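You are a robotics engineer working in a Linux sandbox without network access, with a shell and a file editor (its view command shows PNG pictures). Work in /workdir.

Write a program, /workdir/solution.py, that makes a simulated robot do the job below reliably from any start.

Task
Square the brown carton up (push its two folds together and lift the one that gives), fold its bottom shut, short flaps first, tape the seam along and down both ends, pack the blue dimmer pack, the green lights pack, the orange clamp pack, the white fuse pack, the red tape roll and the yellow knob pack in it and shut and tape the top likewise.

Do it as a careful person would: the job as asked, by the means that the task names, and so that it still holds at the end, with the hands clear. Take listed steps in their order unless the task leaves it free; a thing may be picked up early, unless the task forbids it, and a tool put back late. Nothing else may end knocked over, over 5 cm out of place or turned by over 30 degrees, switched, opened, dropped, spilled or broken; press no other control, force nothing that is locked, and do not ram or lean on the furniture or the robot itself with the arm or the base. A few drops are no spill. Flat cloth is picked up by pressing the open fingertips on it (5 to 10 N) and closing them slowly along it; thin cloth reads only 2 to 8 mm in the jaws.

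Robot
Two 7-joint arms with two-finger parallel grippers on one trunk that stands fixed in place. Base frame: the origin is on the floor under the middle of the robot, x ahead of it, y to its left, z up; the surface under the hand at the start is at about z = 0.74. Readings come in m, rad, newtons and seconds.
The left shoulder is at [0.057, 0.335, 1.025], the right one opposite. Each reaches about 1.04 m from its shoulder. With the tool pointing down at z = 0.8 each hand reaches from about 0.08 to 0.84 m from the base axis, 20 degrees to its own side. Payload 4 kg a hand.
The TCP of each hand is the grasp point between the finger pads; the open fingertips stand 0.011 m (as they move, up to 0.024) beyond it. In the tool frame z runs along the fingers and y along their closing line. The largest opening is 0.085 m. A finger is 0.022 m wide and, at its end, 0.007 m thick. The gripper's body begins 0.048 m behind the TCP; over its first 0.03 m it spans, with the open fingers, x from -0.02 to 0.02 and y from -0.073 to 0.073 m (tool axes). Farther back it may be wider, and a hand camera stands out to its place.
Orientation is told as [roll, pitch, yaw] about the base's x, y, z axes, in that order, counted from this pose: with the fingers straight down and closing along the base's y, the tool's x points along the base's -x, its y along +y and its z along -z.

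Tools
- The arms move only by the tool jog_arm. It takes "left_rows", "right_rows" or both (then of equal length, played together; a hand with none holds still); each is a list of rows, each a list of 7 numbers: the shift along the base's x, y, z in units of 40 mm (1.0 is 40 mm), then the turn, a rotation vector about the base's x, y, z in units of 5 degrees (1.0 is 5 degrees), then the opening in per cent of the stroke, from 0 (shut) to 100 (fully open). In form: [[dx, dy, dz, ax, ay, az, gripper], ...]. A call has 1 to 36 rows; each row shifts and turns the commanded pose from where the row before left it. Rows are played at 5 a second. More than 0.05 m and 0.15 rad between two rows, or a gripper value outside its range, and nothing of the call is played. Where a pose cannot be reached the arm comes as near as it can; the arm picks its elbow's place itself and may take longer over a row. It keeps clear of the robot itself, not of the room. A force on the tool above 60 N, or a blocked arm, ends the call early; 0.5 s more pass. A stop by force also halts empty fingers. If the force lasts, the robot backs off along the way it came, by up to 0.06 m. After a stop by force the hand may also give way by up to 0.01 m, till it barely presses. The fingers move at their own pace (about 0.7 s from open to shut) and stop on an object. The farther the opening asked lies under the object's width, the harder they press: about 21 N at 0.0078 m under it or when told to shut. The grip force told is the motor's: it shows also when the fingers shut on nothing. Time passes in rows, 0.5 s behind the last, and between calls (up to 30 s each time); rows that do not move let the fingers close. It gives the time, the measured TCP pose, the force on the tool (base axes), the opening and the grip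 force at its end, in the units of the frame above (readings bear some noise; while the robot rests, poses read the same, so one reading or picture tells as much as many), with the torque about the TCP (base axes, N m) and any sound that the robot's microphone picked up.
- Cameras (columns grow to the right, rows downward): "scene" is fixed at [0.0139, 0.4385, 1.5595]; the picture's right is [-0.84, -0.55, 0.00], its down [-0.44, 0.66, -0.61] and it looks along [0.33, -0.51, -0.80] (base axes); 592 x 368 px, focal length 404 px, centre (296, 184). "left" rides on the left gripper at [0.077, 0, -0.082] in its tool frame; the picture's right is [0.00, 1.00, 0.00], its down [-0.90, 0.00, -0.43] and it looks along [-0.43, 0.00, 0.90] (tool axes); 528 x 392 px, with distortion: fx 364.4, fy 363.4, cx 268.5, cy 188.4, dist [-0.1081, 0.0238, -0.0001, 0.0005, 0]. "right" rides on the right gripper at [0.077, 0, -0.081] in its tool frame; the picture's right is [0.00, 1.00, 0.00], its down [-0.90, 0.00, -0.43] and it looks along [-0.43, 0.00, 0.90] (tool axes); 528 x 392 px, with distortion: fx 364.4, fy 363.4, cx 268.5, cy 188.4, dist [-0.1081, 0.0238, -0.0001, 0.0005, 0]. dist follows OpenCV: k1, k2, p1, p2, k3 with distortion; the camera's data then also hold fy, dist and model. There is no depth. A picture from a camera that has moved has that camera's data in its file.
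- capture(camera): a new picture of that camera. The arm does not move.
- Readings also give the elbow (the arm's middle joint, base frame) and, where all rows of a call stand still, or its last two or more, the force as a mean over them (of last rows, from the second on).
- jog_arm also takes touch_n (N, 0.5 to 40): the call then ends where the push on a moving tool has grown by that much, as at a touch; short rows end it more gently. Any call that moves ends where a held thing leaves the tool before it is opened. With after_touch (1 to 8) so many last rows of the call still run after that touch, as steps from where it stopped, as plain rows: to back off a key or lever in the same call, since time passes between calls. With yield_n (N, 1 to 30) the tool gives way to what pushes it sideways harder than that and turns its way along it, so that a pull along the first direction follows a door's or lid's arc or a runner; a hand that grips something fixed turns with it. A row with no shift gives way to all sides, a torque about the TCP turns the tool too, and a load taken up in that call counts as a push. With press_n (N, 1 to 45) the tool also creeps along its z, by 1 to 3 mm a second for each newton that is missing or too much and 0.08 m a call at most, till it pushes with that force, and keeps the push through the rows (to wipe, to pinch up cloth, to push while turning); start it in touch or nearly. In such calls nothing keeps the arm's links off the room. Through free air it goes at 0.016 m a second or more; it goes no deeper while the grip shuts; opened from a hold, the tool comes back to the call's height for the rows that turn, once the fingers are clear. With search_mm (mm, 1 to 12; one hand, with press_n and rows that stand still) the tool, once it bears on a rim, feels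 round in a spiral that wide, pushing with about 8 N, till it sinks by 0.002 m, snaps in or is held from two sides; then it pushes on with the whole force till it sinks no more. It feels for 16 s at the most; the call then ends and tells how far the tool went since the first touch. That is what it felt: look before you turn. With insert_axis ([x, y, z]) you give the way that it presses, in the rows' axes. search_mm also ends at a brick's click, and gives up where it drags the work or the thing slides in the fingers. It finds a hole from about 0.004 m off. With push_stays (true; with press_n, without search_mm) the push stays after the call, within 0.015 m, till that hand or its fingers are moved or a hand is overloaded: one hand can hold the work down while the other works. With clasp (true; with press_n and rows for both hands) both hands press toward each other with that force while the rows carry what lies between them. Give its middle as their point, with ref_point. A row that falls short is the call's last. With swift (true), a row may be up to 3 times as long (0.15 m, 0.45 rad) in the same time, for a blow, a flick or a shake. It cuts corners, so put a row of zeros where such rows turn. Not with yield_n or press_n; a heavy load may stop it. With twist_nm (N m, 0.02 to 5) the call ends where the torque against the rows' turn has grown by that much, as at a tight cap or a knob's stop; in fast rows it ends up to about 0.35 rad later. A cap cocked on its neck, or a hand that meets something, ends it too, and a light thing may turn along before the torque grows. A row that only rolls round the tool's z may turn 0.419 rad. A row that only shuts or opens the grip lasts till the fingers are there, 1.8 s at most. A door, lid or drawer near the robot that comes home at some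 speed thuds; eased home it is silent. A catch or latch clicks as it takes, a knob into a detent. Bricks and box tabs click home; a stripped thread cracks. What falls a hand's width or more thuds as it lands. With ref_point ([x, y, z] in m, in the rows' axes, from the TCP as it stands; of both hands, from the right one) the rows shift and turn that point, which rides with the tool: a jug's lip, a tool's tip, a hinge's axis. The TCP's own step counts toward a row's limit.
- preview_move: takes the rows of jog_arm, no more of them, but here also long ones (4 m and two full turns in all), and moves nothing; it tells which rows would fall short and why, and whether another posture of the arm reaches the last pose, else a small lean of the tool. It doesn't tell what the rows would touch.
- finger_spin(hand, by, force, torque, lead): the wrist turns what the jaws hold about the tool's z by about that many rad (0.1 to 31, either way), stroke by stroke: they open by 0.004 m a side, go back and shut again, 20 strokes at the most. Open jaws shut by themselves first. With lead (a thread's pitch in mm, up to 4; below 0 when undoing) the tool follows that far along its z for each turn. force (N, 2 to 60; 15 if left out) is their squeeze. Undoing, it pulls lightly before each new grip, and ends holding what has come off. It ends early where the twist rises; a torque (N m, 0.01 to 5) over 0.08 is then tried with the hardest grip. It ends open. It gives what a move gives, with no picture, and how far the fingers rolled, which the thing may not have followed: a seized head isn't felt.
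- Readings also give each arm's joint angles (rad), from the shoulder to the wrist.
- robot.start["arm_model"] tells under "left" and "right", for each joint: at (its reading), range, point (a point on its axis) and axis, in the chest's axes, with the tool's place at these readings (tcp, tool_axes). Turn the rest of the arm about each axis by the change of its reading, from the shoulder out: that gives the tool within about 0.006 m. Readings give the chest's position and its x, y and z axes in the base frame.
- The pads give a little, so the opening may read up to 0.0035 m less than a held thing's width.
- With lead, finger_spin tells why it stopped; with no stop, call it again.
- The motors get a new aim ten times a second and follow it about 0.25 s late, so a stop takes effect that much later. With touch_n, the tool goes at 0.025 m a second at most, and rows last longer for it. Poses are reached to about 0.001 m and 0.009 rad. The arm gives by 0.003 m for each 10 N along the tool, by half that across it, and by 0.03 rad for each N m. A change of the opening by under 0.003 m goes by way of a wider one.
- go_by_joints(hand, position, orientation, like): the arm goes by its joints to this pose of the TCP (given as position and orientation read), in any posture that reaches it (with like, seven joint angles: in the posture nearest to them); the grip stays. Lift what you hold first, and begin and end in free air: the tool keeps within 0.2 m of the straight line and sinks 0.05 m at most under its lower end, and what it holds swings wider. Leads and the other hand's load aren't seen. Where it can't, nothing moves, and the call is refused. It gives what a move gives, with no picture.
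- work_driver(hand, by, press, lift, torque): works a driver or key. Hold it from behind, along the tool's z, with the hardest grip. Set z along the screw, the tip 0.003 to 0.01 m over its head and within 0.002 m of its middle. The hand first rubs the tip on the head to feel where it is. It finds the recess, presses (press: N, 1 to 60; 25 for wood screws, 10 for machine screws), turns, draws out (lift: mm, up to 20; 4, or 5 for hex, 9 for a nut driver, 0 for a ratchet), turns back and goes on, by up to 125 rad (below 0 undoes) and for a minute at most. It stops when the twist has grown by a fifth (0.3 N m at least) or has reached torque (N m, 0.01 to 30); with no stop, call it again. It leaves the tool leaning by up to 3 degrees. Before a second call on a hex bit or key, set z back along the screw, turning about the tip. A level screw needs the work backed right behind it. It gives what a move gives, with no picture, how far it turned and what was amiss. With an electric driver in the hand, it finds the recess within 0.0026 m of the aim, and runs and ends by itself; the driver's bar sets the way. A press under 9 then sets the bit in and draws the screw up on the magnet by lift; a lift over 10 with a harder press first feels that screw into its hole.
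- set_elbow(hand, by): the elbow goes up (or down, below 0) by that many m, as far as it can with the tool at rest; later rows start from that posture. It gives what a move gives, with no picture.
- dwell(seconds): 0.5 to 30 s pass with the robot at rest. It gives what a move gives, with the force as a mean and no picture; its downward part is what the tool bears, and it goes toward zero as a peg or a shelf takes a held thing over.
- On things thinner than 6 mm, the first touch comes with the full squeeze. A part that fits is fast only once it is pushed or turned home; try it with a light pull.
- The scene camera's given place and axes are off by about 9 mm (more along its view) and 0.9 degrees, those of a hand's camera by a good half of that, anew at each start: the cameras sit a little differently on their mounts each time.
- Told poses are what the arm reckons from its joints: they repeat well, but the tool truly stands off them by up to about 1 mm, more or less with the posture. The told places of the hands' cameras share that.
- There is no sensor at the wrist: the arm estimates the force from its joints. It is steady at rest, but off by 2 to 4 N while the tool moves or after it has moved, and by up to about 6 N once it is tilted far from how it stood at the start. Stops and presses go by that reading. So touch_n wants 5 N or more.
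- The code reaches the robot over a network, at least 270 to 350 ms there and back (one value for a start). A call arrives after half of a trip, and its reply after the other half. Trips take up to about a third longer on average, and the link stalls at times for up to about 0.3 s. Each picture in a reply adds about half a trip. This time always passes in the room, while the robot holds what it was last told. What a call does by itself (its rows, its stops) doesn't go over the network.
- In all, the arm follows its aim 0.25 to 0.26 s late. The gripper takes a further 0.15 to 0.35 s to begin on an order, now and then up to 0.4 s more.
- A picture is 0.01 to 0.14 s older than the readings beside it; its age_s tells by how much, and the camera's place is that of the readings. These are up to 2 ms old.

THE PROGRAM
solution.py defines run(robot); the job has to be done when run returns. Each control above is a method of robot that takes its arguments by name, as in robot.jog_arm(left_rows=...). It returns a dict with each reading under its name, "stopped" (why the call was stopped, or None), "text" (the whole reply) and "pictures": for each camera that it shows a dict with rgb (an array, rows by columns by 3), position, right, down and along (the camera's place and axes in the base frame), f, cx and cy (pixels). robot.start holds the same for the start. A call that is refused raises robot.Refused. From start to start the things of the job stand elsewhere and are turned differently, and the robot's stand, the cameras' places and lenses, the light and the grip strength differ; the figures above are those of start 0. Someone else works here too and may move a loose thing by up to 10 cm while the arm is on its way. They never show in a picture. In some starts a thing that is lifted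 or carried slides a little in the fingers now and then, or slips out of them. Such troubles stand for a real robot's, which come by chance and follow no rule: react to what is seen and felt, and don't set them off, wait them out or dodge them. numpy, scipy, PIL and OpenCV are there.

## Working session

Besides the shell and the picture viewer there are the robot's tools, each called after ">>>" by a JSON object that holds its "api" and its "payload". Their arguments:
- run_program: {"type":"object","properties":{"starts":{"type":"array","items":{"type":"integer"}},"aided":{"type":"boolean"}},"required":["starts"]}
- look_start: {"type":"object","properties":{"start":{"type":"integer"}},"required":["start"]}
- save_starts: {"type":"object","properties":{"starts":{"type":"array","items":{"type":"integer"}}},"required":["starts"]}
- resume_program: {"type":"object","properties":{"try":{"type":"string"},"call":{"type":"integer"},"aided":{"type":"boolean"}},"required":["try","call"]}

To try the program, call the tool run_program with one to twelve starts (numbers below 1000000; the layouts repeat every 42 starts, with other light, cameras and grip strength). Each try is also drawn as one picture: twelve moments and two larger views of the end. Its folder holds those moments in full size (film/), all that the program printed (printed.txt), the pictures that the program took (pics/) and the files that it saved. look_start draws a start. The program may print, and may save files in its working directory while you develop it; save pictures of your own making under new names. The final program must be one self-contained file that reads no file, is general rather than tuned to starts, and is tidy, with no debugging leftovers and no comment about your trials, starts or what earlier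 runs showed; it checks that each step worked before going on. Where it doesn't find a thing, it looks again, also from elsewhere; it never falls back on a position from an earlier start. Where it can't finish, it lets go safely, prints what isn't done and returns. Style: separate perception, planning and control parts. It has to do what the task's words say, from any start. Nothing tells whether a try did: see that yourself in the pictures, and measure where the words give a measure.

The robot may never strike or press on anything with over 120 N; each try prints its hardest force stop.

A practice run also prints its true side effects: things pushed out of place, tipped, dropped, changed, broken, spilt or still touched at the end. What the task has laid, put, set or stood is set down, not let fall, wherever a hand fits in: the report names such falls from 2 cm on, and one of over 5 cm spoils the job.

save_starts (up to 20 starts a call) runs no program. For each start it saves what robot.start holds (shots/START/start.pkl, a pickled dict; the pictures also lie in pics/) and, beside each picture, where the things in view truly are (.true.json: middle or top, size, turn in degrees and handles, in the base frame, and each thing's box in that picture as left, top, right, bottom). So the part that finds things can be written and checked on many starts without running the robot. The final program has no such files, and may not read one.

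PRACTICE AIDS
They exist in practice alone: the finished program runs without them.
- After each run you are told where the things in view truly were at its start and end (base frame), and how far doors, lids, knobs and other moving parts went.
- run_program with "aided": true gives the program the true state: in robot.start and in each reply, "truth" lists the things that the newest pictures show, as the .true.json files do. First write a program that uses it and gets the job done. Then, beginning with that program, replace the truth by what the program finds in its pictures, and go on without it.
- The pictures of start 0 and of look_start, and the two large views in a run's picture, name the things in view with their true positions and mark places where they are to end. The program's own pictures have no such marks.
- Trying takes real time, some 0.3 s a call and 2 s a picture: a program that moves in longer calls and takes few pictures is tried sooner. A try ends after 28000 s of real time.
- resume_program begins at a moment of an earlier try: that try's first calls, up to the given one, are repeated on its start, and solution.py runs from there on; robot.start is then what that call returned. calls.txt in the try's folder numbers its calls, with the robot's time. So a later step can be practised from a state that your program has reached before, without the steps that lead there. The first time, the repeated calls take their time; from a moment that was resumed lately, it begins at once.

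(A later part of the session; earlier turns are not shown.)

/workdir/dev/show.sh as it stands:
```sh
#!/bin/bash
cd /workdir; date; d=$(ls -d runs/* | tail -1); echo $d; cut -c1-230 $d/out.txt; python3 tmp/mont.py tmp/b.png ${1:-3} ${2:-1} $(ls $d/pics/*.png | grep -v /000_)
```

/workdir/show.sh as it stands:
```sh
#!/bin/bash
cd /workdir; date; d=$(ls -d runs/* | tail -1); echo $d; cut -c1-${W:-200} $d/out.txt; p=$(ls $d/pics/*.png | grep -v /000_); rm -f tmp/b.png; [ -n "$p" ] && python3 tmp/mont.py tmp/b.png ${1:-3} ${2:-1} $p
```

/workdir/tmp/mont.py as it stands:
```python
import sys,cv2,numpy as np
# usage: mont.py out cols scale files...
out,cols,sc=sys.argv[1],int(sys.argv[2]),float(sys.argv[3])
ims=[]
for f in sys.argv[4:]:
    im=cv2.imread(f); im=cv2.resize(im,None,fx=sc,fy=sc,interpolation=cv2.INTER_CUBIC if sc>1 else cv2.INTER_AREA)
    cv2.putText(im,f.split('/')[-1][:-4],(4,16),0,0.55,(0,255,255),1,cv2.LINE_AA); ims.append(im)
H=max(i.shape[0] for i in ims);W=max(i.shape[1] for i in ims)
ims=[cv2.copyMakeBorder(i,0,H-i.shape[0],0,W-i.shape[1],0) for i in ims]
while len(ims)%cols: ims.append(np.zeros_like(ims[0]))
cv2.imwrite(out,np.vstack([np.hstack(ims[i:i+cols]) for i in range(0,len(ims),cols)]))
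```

```bash
cd /workdir; W=190 ./show.sh 4 0.7 | grep -v "plan " | tail -60
```

```text
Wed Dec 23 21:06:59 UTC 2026
runs/040_start61
[[ 0.7431 -0.6691  0.      0.3904]
 [ 0.6691  0.7431  0.     -0.1669]
 [ 0.      0.      1.      0.861 ]
 [ 0.      0.      0.      1.    ]]
[35 97s] over [0.349, -0.105, 0.861] -139.0 90 bbf=-1.5 fbf=-1.5 lbf=145.0 lw=87.1 rbf=161.5 L F[-1.2 -1.9  2.6] e[-1.9 -1.8  0.9] w0.0 R F[3.2 1.2 1.5] e[ 0.3 -0.5  0.7] w0.0
[35 97s] 13.2 16.6
[37 100s] short [0.349, -0.106, 0.861] -139.0 90 bbf=-1.5 fbf=-1.4 lbf=93.6 lw=87.2 rbf=96.3 L F[ 0.5 -0.2  0.4] e[-0.9 -1.   0.7] w0.0 R F[0.8 1.4 0.3] e[-0.5 -0.9 -0.3] w0.0
[46 128s] long [0.353, -0.114, 0.861] -138.0 90 bbf=90.5 btf=3.8 fbf=90.4 ftf=-2.1 lbf=92.8 lw=87.2 rbf=95.4 L F[-1.   5.4 13.8] e[-0.3  0.1  6.4] w0.0 R F[ 1.7 -4.7 13.1] e[ 1.6 -0.8  5.3] 
[49 133s] long [0.352, -0.112, 0.861] -138.0 90 bbf=50.3 btf=2.0 fbf=50.1 ftf=-0.7 lbf=90.6 lw=87.2 rbf=95.4 L F[3.4 1.3 0.9] e[ 0.2  0.4 -0.3] w0.0 R F[ 0.6  1.  -1.2] e[-0.  -1.   0.5] w0.
[49 133s] CHECKPOINT long 49
[51 137s] at gun [0.352, -0.112, 0.861] -138.0 90 bbf=50.3 btf=2.0 fbf=50.1 ftf=-0.7 lbf=90.6 lw=87.2 rbf=95.4 L F[2.3 0.7 0.7] e[ 0.1 -0.1 -0.1] w0.0 R F[-0.1 -0.6  1.1] e[-0.2  0.3 -0.2] w
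[54 142s] swing [0.352, -0.112, 0.861] -138.0 90 bbf=50.3 btf=2.0 fbf=50.1 ftf=-0.7 lbf=90.6 lw=87.2 rbf=95.4 L F[2.5 0.3 0.3] e[ 0.3 -0.1  0.2] w0.0 R F[-0.3 -0.2 -3.5] e[-0.3  0.4  0.8] w2
   in hand: turned 10.7 tcp [-0.1917  0.0335 -0.0026] tau 24.7 y 0.0503 0.0339
[56 144s] swing [0.352, -0.112, 0.861] -138.0 90 bbf=50.3 btf=2.0 fbf=50.1 ftf=-0.7 lbf=90.6 lw=87.2 rbf=95.4 L F[1.7 0.2 0.3] e[ 0.3 -0.1  0.1] w0.0 R F[ 1.1  0.  -4. ] e[-0.5  0.5  0.4] w2
   in hand: turned 21.5 tcp [-0.1945  0.0335 -0.005 ] tau 35.5 y 0.0511 0.0329
[58 146s] swing [0.352, -0.112, 0.861] -138.0 90 bbf=50.3 btf=2.0 fbf=50.1 ftf=-0.7 lbf=90.6 lw=87.2 rbf=95.4 L F[1.6 0.5 0.1] e[ 0.3 -0.1  0.1] w0.0 R F[ 0.   0.5 -4.4] e[-1.1  0.3  0.8] w2
   in hand: turned 21.7 tcp [-0.1947  0.0335 -0.0053] tau 35.7 y 0.0504 0.0331
[60 148s] swing [0.352, -0.112, 0.861] -138.0 90 bbf=50.3 btf=2.0 fbf=50.1 ftf=-0.7 lbf=90.6 lw=87.2 rbf=95.4 L F[1.5 0.9 0.3] e[ 0.3 -0.1  0.1] w0.0 R F[-0.3  0.7 -4. ] e[-0.3  0.3  0.2] w2
   in hand: turned 21.7 tcp [-0.1939  0.0335 -0.0049] tau 35.7 y 0.0504 0.0331
   in hand: turned 21.7 tcp [-0.1946  0.0335 -0.0048] tau 35.7 y 0.0508 0.0336
[62 151s] 18.4 22.8
[67 166s] held [0.351, -0.112, 0.861] -138.0 90 bbf=88.5 btf=1.7 fbf=90.3 ftf=-0.7 lbf=90.6 lw=87.2 rbf=95.4 L F[ 3.   0.9 15. ] e[ 0.6 -0.9  9. ] w72.4 R F[ 0.6 -0.6 -3.2] e[-0.8 -0.1  0.6]
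[67 166s] CHECKPOINT gun 67
```

View /workdir/tmp/b.png

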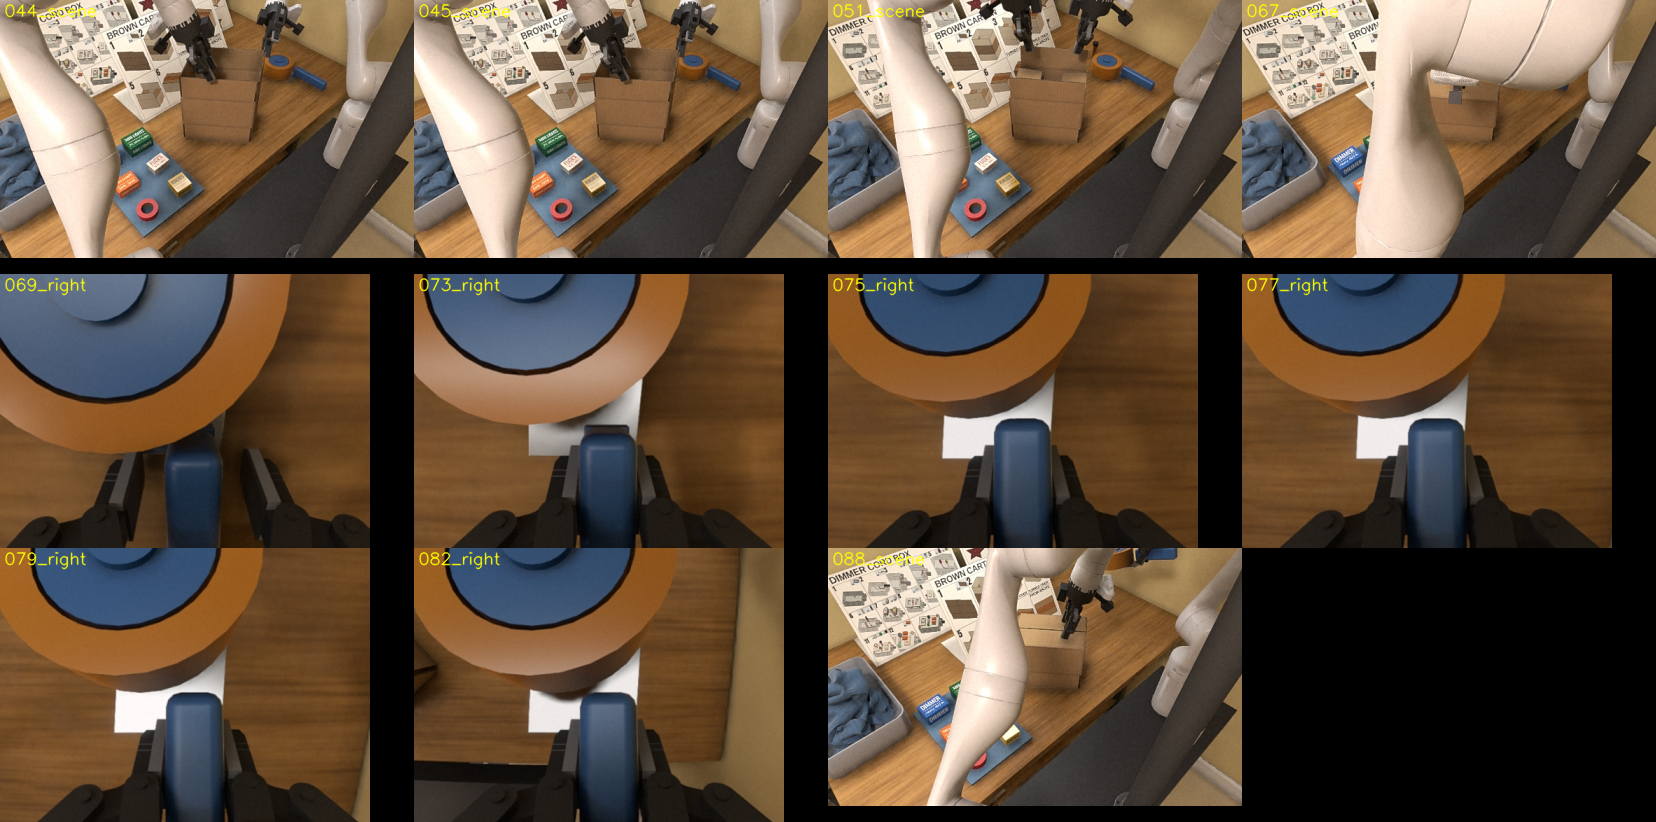

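```bash
cd /workdir; ls; wc -l src/*.py dev/*.py; cat src/a_geometry.py
```

```text
__pycache__
ck
dev
dry.sh
mk.sh
pics
runs
shots
show.sh
solution.py
src
start0
tmp
  145 src/a_geometry.py
  235 src/b_planning.py
  133 src/c_control.py
  174 src/e_steps.py
   68 src/z_debug.py
    3 dev/base.py
   24 dev/cam.py
   19 dev/e1.py
   40 dev/e2.py
   49 dev/e3.py
   43 dev/e4.py
   21 dev/e5.py
   12 dev/gun.py
  106 dev/kin.py
   97 dev/lib.py
   13 dev/log.py
   40 dev/mock.py
    9 dev/off.py
   43 dev/x0.py
   13 dev/x1.py
   21 dev/x2.py
   19 dev/x3.py
   29 dev/x4.py
   42 dev/x5.py
   22 dev/x6.py
   11 dev/x7.py
   38 dev/x8.py
   35 dev/x9.py
 1504 total
"""Square up a flat carton, shut and tape its bottom, pack six goods, shut and tape its top.

Parts: geometry, planning (kinematics, room, posture choice), control (the two arms),
perception (what the cameras show) and the steps of the job.
Lengths are in metres, angles in degrees; poses are 4 x 4 matrices in the base frame.
"""
import itertools
import re
from collections import namedtuple

import cv2
import numpy as np
from scipy import ndimage, optimize
from scipy.spatial.transform import Rotation

# ---------------------------------------------------------------- geometry

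HANDS = ('left', 'right')
SIDE = {'left': 1, 'right': -1}
OTHER = {'left': 'right', 'right': 'left'}
DOWN = np.diag([-1.0, 1.0, -1.0])   # tool axes with the fingers straight down
EX, EY, EZ = np.eye(3)
TABLE_Z = 0.74
STROKE = 0.085                      # largest opening of a gripper
FINGER = 0.011                      # half the width of a finger

LENGTH, WIDTH, HEIGHT = 0.2, 0.14, 0.101   # the carton, between its creases
CARD = 0.0035
FLAP = 0.07

inverse = np.linalg.inv
norm = np.linalg.norm


class Trouble(Exception):
    """A step did not work and cannot be made good."""


def vec(*values):
    return np.array(values, float)


def unit(v):
    return v / norm(v)


def sin(a):
    return np.sin(np.radians(a))


def cos(a):
    return np.cos(np.radians(a))


def atan2(y, x):
    return np.degrees(np.arctan2(y, x))


def wrap(a, period=360):
    return (a + period / 2) % period - period / 2


def about(axis, a):
    return Rotation.from_rotvec(np.radians(a) * axis).as_matrix()


def rx(a):
    return about(EX, a)


def ry(a):
    return about(EY, a)


def rz(a):
    return about(EZ, a)


def frame(p=(0, 0, 0), R=np.eye(3)):
    M = np.eye(4)
    M[:3, :3], M[:3, 3] = R, p
    return M


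def place(M):
    return M[:3, 3]


def yaw_of(M):
    return atan2(M[1, 0], M[0, 0])


def apply(M, points):
    return np.asarray(points, float) @ M[:3, :3].T + M[:3, 3]


def shifted(M, step):
    return frame(step) @ M


def raised(M, by):
    return shifted(M, (0, 0, by))


def with_point(point, R, offset):
    """The pose with axes R whose own point `offset` lies at `point`."""
    return frame(np.asarray(point, float) - R @ np.asarray(offset, float), R)


def axes_from(z, x):
    """Axes with the given z, and x as near to the given one as can be."""
    z = unit(np.asarray(z, float))
    x = unit(x - z * (x @ z))
    return np.column_stack([x, np.cross(z, x), z])


def turn_between(A, B):
    """Rotation vector (rad) from pose A to pose B."""
    return Rotation.from_matrix(B[:3, :3] @ A[:3, :3].T).as_rotvec()


def blend(A, B, share):
    R = Rotation.from_rotvec(turn_between(A, B) * share).as_matrix() @ A[:3, :3]
    return frame(place(A) + (place(B) - place(A)) * share, R)


def pieces(A, B, step, turn):
    """How many pieces of at most `step` m and `turn` rad lead from A to B."""
    return max(1, int(np.ceil(max(norm(place(B) - place(A)) / step, norm(turn_between(A, B)) / turn) - 1e-6)))


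def refine(*paths, step=0.04, turn=0.16):
    """Paths of equal length, cut into short pieces together."""
    fine = [[path[0]] for path in paths]
    for i in range(1, len(paths[0])):
        n = max(pieces(path[i - 1], path[i], step, turn) for path in paths)
        for path, out in zip(paths, fine):
            out += [blend(path[i - 1], path[i], (j + 1) / n) for j in range(n)]
    return fine


def tip_depth(opening):
    """How far the fingertips stand beyond the TCP at this opening."""
    return float(np.interp(opening, (0, 0.02, 0.045, 0.065, STROKE), (0.024, 0.0235, 0.021, 0.017, 0.011)))
```

```bash
cd /workdir; cat src/b_planning.py src/c_control.py
```

```text
# ---------------------------------------------------------------- planning

# Balls that cover the hand (x, y, z in the tool frame, radius): wrist, cameras, links, fingertips.
HAND_BALLS = np.array([
    (0, 0, -0.25, 0.046), (0, 0, -0.18, 0.046), (0, 0, -0.11, 0.046), (-0.035, 0, -0.09, 0.025),
    (0.05, 0.02, -0.17, 0.03), (0.05, -0.02, -0.17, 0.03), (0.075, 0, -0.09, 0.027),
    (0, 0.042, -0.055, 0.026), (0, -0.042, -0.055, 0.026), (0, 0.03, 0, 0.016), (0, -0.03, 0, 0.016)])
UPPER_ARM = ((0.2, 0.052), (0.4, 0.052), (0.6, 0.052), (0.8, 0.056), (1.0, 0.062))   # share of the link, radius
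FOREARM = ((0.25, 0.052), (0.5, 0.048), (0.75, 0.048), (1.0, 0.052))
ARM = slice(0, len(UPPER_ARM) + len(FOREARM) + 1)       # links and wrist among an arm's balls
HAND = slice(ARM.stop, None)
TIPS = slice(ARM.stop + len(HAND_BALLS) - 3, ARM.stop + len(HAND_BALLS) - 1)
NO_LOAD = np.zeros((0, 4))
BARRED = 100.0                                          # cost of a plan that can't be carried out

GOOD = 1.0                                              # cost below which no better plan is sought
LOST = 0.04                                             # miss (m, rad) at which an arm has lost its path

# One way to do a move with one hand: its path (from free air on), what the step wants back, an extra cost.
Way = namedtuple('Way', 'path note cost', defaults=(None, 0.0))
Plan = namedtuple('Plan', 'cost way lead joints after lead_balls work_balls')


def shortfall(value, wanted, least, scale):
    """Cost of a margin that is smaller than wanted."""
    return np.maximum(0, wanted - value) / scale + BARRED * (value < least)


class Chain:
    """Kinematics of one arm, for many joint vectors at once."""

    def __init__(self, model, chest):
        self.home = np.array(model['at'])
        self.limits = np.array(model['range'])
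        self.points = np.array(model['point']) + chest
        self.axes = np.array([unit(np.array(a)) for a in model['axis']])
        u, _, vt = np.linalg.svd(np.array(model['tool_axes']).T)
        self.tool = frame(np.array(model['tcp']) + chest, u @ vt)
        self.skew = np.array([np.cross(np.eye(3), a) for a in self.axes])
        self.shoulder = self.points[1]

    def forward(self, q):
        """Tool places, tool axes, joint places and joint axes."""
        d = (q - self.home)[..., None, None]
        turns = np.eye(3) + np.sin(d) * self.skew + (1 - np.cos(d)) * (self.skew @ self.skew)
        R, t = np.broadcast_to(np.eye(3), (len(q), 3, 3)), np.zeros((len(q), 3))
        joints, axes = np.empty((2, len(q), 7, 3))
        for i in range(7):
            joints[:, i], axes[:, i] = R @ self.points[i] + t, R @ self.axes[i]
            R = R @ turns[:, i]
            t = joints[:, i] - R @ self.points[i]
        return R @ place(self.tool) + t, R @ self.tool[:3, :3], joints, axes

    def step(self, q, goal, damping=1e-5):
        """One least-squares step toward the goal, and the miss before it."""
        p, R, joints, axes = self.forward(q)
        J = np.concatenate([np.cross(axes, p[:, None] - joints), axes], 2)
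        miss = np.hstack([place(goal) - p, Rotation.from_matrix(goal[:3, :3] @ R.transpose(0, 2, 1)).as_rotvec()])
        dq = (J @ np.linalg.solve(J.transpose(0, 2, 1) @ J + damping * np.eye(6), miss[..., None]))[..., 0]
        return q + dq / np.maximum(1, 2 * np.abs(dq).max(1, keepdims=True)), np.abs(miss).max(1)

    def margin(self, q):
        return np.minimum(q - self.limits[:, 0], self.limits[:, 1] - q).min(-1)

    def reaches(self, path):
        """A quick test: does the wrist stay within the arm's span?"""
        span = norm([apply(M, (0, 0, -0.3095)) - self.shoulder for M in path], axis=1)
        return span.min() > 0.252 and span.max() < 0.728

    def postures(self, goal, tries=120):
        q = np.random.default_rng(0).uniform(*self.limits.T, (tries, 7))
        for i in range(20):
            q, miss = self.step(q, goal, 1e-3 if i < 15 else 1e-5)
        q = wrap(q, 2 * np.pi)
        return q[(miss < 1e-3) & (self.margin(q) > 0.06)]

    def track(self, q, path):
        """Joint angles along the path from each start q, as the arm's own control finds them."""
        course, worst = [], np.zeros(len(q))
        for goal in path:
            q, _ = self.step(q, goal)
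            q, miss = self.step(q, goal)
            course.append(q)
            worst = np.maximum(worst, miss)
        return np.stack(course, 1), worst

    def balls(self, q, load=NO_LOAD):
        """Balls (x, y, z, radius) that cover the arm and its load; q may have any leading shape."""
        p, R, joints, _ = self.forward(q.reshape(-1, 7))
        links = [joints[:, a] + (joints[:, a + 2] - joints[:, a]) * share
                 for a, link in ((1, UPPER_ARM), (3, FOREARM)) for share, _ in link]
        hand = np.vstack([HAND_BALLS, load])
        centres = np.concatenate([np.stack(links, 1), p[:, None] + hand[:, :3] @ R.transpose(0, 2, 1)], 1)
        radii = np.concatenate([[r for _, r in UPPER_ARM + FOREARM], hand[:, 3]])
        balls = np.concatenate([centres, np.broadcast_to(radii[:, None], (len(p), len(radii), 1))], 2)
        return balls.reshape(*q.shape[:-1], len(radii), 4)


def ball_gap(a, b):
    """Smallest gap between two sets of balls (last but one axis)."""
    d = norm(a[..., :, None, :3] - b[..., None, :, :3], axis=-1) - a[..., :, None, 3] - b[..., None, :, 3]
    return d.min((-1, -2))


class Room:
    """What the arms must keep clear of: the robot's stand, the table, the wall and named blocks."""

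    def __init__(self):
        self.wall_y = -0.68
        self.blocks = {}

    def put(self, name, pose, size):
        self.blocks[name] = inverse(pose), np.asarray(size) / 2

    def drop(self, name):
        self.blocks.pop(name, None)

    def gap(self, balls, but=()):
        p = balls[..., :3]
        x, y, z = np.moveaxis(p, -1, 0)
        gaps = [y - self.wall_y, np.hypot(x + 0.05, y) - 0.04,
                np.hypot(np.hypot(x - 0.06, np.abs(y) - 0.33), np.maximum(z - 0.96, 0)) - 0.05]
        if 'table' not in but:
            gaps.append(z - TABLE_Z)
        for name, (into, half) in self.blocks.items():
            if name not in but:
                out = np.abs(apply(into, p)) - half
                gaps.append(norm(np.maximum(out, 0), axis=-1) + np.minimum(out.max(-1), 0))
        return np.minimum.reduce(gaps) - balls[..., 3]


class Planner:
    """Chooses among ways to do a move, and finds the postures and approaches for it."""

    def __init__(self, start, room):
        self.room = room
        self.chains = {h: Chain(start['arm_model'][h], np.array(start['chest position'])) for h in HANDS}

    def rate(self, hand, course, load, touches=None):
        """Cost of each joint course, and its balls. `touches` names what the hand works on."""
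        chain = self.chains[hand]
        balls = chain.balls(course, load)
        cost = shortfall(self.room.gap(balls[:, :, 1:ARM.stop]).min((1, 2)), 0.06, 0.015, 0.03)
        if touches is None:
            gaps = self.room.gap(balls[:, :, HAND]).min(2)
            cost += shortfall(gaps.min(1), np.minimum(0.035, gaps[:, 0]), np.minimum(0.008, gaps[:, 0] - 0.003), 0.02)
        else:
            cost += shortfall(self.room.gap(balls[:, :, HAND], touches).min((1, 2)), 0.015, -0.004, 0.015)
        own = ball_gap(balls[:, :, :len(UPPER_ARM)], balls[:, :, HAND]).min(1)
        cost += shortfall(own, 0.05, 0.015, 0.03) + shortfall(chain.margin(course).min(1), 0.25, 0.05, 0.12)
        if course.shape[1] > 1:
            cost += shortfall(-np.abs(np.diff(course, axis=1)).max((1, 2)), -0.3, -0.9, 0.15)
        return cost, balls

    def leads(self, hand, start, goal):
        """Ways through the air from one pose to another: straight, over, or back toward the arm's own side."""
        twist = np.degrees(turn_between(start, goal)[2])
        home = vec(0.42, 0.22 * SIDE[hand], 1.1)
        for extra in (0, -360 * np.sign(twist)) if abs(twist) > 80 else (0,):
            for lift, pull in ((0, 0), (0.09, 0), (0.05, 0.45)):
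                vias = [blend(start, goal, share) for share in (0.25, 0.5, 0.75)]
                yield [frame(place(M) + EZ * lift + (home - place(M)) * pull, rz(extra * (i + 1) / 4) @ M[:3, :3])
                       for i, M in enumerate(vias)] + [goal] if extra or lift else [goal]

    def direct_plans(self, hand, q0, start, way, path, load, touches):
        """Plans that go through the air to the start of a fine path in the posture the arm has."""
        chain, found = self.chains[hand], []
        for lead in self.leads(hand, start, path[0]):
            fine, = refine([start] + lead)
            if chain.reaches(fine[1:]):
                course, miss = chain.track(q0[None], fine + path)
                lead_cost, lead_balls = self.rate(hand, course[:, :len(fine)], load)
                work_cost, work_balls = self.rate(hand, course[:, len(fine):], load, touches)
                cost = way.cost + lead_cost[0] + work_cost[0] + BARRED * (miss[0] > LOST) + 0.012 * len(fine)
                found.append(Plan(cost, way, lead, None, [], lead_balls[0], work_balls[0]))
                if cost < GOOD:
                    break
        return found

    def swung_plans(self, hand, q0, start, way, path, load, touches):
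        """Plans that swing the arm by its joints into another posture for the path."""
        chain, found = self.chains[hand], []
        postures = chain.postures(path[0])
        if not len(postures):
            return found
        courses, miss = chain.track(postures, path)
        work_cost, work_balls = self.rate(hand, courses, load, touches)
        work_cost += way.cost + BARRED * (miss > LOST) + 0.3 + 0.25 * np.abs(postures - q0).max(1)
        keep = [i for i in np.argsort(work_cost)[:14] if work_cost[i] < BARRED]
        for lift in (0, 0.12) if keep else ():
            up, down = refine([start, raised(start, lift)])[0], refine([path[0], raised(path[0], lift)])[0]
            (before, miss_up), (after, miss_down) = chain.track(q0[None], up), chain.track(postures[keep], down)
            swing = before[:, -1:] + (after[:, -1:] - before[:, -1:]) * np.linspace(0, 1, 24)[:, None]
            course = np.concatenate([np.repeat(before, len(keep), 0), swing, after[:, ::-1]], 1)
            cost, balls = self.rate(hand, course, load)
            cost += work_cost[keep] + BARRED * (np.maximum(miss_up, miss_down) > LOST) + 2 * lift
            found += [Plan(cost[j], way, up[-1:] if lift else [], after[j, -1], [down[-1], path[0]], balls[j], work_balls[i])
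                      for j, i in enumerate(keep)]
        return found

    def choose(self, arms, ways, touches):
        """The best of the ways for one hand or both: (cost, [(hand, plan), ...] in the order to approach)."""
        ways = {h: [way for way in ways[h] if self.chains[h].reaches(way.path)] for h in ways}
        if not all(ways.values()):
            return BARRED, None
        fine = iter(refine(*(way.path for h in ways for way in ways[h])))
        ways = {h: [(way, next(fine)) for way in ways[h]] for h in ways}
        now = {h: self.chains[h].balls(arms.joints(h), arms.load[h]) for h in HANDS}
        plans, best = {h: [] for h in ways}, (BARRED, None)

        def apart(a, b):
            return shortfall(np.min(ball_gap(a, b)), 0.045, 0.008, 0.025)

        for search in (self.direct_plans, self.swung_plans):
            for h in ways:
                for way, path in ways[h]:
                    found = search(h, arms.joints(h), arms.aim[h], way, path, arms.load[h], touches)
                    plans[h] += sorted(found, key=lambda plan: plan.cost)[:6]
                plans[h] = sorted(plans[h], key=lambda plan: plan.cost)[:16]
            for chosen in itertools.product(*plans.values()):
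                cost = sum(plan.cost for plan in chosen)
                for order in itertools.permutations(zip(ways, chosen)) if cost < best[0] else ():
                    (first, a), (_, b) = order[0], order[-1]
                    clash = apart(a.lead_balls, now[OTHER[first]])
                    if len(order) == 2:
                        clash += apart(b.lead_balls, a.work_balls[0]) + apart(a.work_balls, b.work_balls)
                    else:
                        clash += apart(a.work_balls, now[OTHER[first]])
                    if cost + clash < best[0]:
                        best = (cost + clash, order)
            if best[0] < GOOD * len(ways):
                break
        return best


# ---------------------------------------------------------------- control

class Arms:
    """The two arms: queues rows for them, plays the rows and keeps the latest readings."""

    ROW_TIME = 0.2
    ROWS_A_CALL = 36

    def __init__(self, robot, planner):
        self.robot, self.planner, self.read = robot, planner, robot.start
        self.aim = {h: self.pose(h) for h in HANDS}         # where the queued rows end
        self.opening = {h: STROKE for h in HANDS}
        self.load = {h: NO_LOAD for h in HANDS}
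        self.queue = []

    def call(self, name, **arguments):
        reply = getattr(self.robot, name)(**arguments)
        if 'left_position' in reply:
            self.read = reply
        return reply

    def pose(self, hand):
        turn = Rotation.from_euler('xyz', self.read[hand + '_orientation']).as_matrix()
        return frame(self.read[hand + '_position'], turn @ DOWN)

    def joints(self, hand):
        return np.array(self.read[hand + '_joint angles'])

    def force(self, hand):
        return np.array(self.read[hand + '_ft_force'])

    def width(self, hand):
        return self.read[hand + '_width']

    def picture(self, camera):
        return self.call('capture', camera=camera)['pictures'][camera]

    def add(self, paths, speed=0.24, turn=0.74, opening=None):
        """Queue a path (or one pose) for each of the hands named, to be played together."""
        self.opening.update(opening or {})
        paths = {h: path if isinstance(path, list) else [path] for h, path in paths.items()}
        for i in range(max(map(len, paths.values()))):
            goal = {h: path[min(i, len(path) - 1)] for h, path in paths.items()}
            n = max(pieces(self.aim[h], goal[h], speed * self.ROW_TIME, turn * self.ROW_TIME) for h in goal)
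            for j in range(n):
                poses = {h: blend(self.aim[h], goal[h], (j + 1) / n) for h in goal}
                self.queue.append((dict(self.aim) if j == 0 else {**self.queue[-1][0], **self.queue[-1][1]},
                                   poses, dict(self.opening)))
            self.aim.update(goal)
        return self

    def pause(self, hands, rows, opening=None):
        """Queue rows that stand still."""
        return self.add({h: [self.aim[h]] * rows for h in hands}, opening=opening)

    def play(self, carrying=False, **options):
        """Play the queue. Returns why it ended early (a touch, a lost load), or None."""
        queue, self.queue = self.queue, []
        while queue:
            part, queue = queue[:self.ROWS_A_CALL], queue[self.ROWS_A_CALL:]
            hands = [h for h in HANDS if any(h in poses for _, poses, _ in part)]
            rows = {h + '_rows': [self.row(before[h], poses.get(h, before[h]), opening[h])
                                  for before, poses, opening in part] for h in hands}
            stop = self.call('jog_arm', **rows, **options)['stopped']
            if not stop:
                continue
            goal, row = dict(self.aim), re.search(r'row (\d+)', stop)
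            self.aim = {h: self.pose(h) for h in HANDS}
            if 'left the tool' in stop and not carrying and row:
                left_over = part[int(row.group(1)) - 1:] + queue
                before, poses, opening = left_over[0]
                self.add({**before, **poses}, opening=opening)
                queue, self.queue = self.queue + left_over[1:], []
                self.aim, self.opening = goal, dict(left_over[-1][2])
            elif 'left the tool' in stop or ('touch_n' in options and 'touch' in stop):
                return stop
            else:
                raise Trouble('an arm was stopped: ' + stop)
        return None

    @staticmethod
    def row(before, after, opening):
        step, turn = (place(after) - place(before)) / 0.04, np.degrees(turn_between(before, after)) / 5
        return [*map(float, step), *map(float, turn), float(np.clip(100 * opening / STROKE, 0, 100))]

    def move(self, paths, speed=0.24, turn=0.74, opening=None, **options):
        return self.add(paths, speed, turn, opening).play(**options)

    def swing(self, hand, joints, goal):
        """Go straight through joint space to the posture `joints`, whose pose is `goal`."""
        start = self.joints(hand)
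        n = int(np.abs(joints - start).max() / 1.1) + 1
        for i in range(1, n + 1):
            q = start + (joints - start) * i / n
            p, R, _, _ = self.planner.chains[hand].forward(q[None])
            pose = goal if i == n else frame(p[0], R[0])
            angles = Rotation.from_matrix(pose[:3, :3] @ DOWN).as_euler('xyz')
            stop = self.call('go_by_joints', hand=hand, position=place(pose).tolist(), orientation=angles.tolist(),
                             like=q.tolist())['stopped']
            self.aim[hand] = self.pose(hand) if stop else pose
            if stop:
                raise Trouble('an arm was stopped: ' + stop)

    def approach(self, options, touches=(), opening=None, what='a move'):
        """Choose how to do a move and queue the way to its start.

        Each option holds, for one hand or for both, a list of ways whose paths are equally long.
        Returns the way chosen for each hand.
        """
        self.play()
        cost, order = BARRED, None
        for option in options if isinstance(options, list) else [options]:
            cost, order = min((cost, order), self.planner.choose(self, option, touches), key=lambda pair: pair[0])
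            if cost < GOOD * len(option):
                break
        if order is None:
            raise Trouble('no arm posture for ' + what)
        plans = dict(order)
        if len(order) == 2 and all(plan.joints is None for plan in plans.values()) and \
                ball_gap(plans['left'].lead_balls[:, None], plans['right'].lead_balls).min() > 0.04:
            leads = {h: refine([self.aim[h]] + plan.lead, step=0.047, turn=0.146)[0][1:] for h, plan in order}
            self.add(leads, opening=opening)
        else:
            for hand, plan in order:
                if plan.lead:
                    self.add({hand: plan.lead}, opening=opening)
                if plan.joints is not None:
                    self.play()
                    self.swing(hand, plan.joints, plan.after[0])
                    self.add({hand: plan.after[1]}, opening=opening)
        return {h: plan.way for h, plan in order}
```

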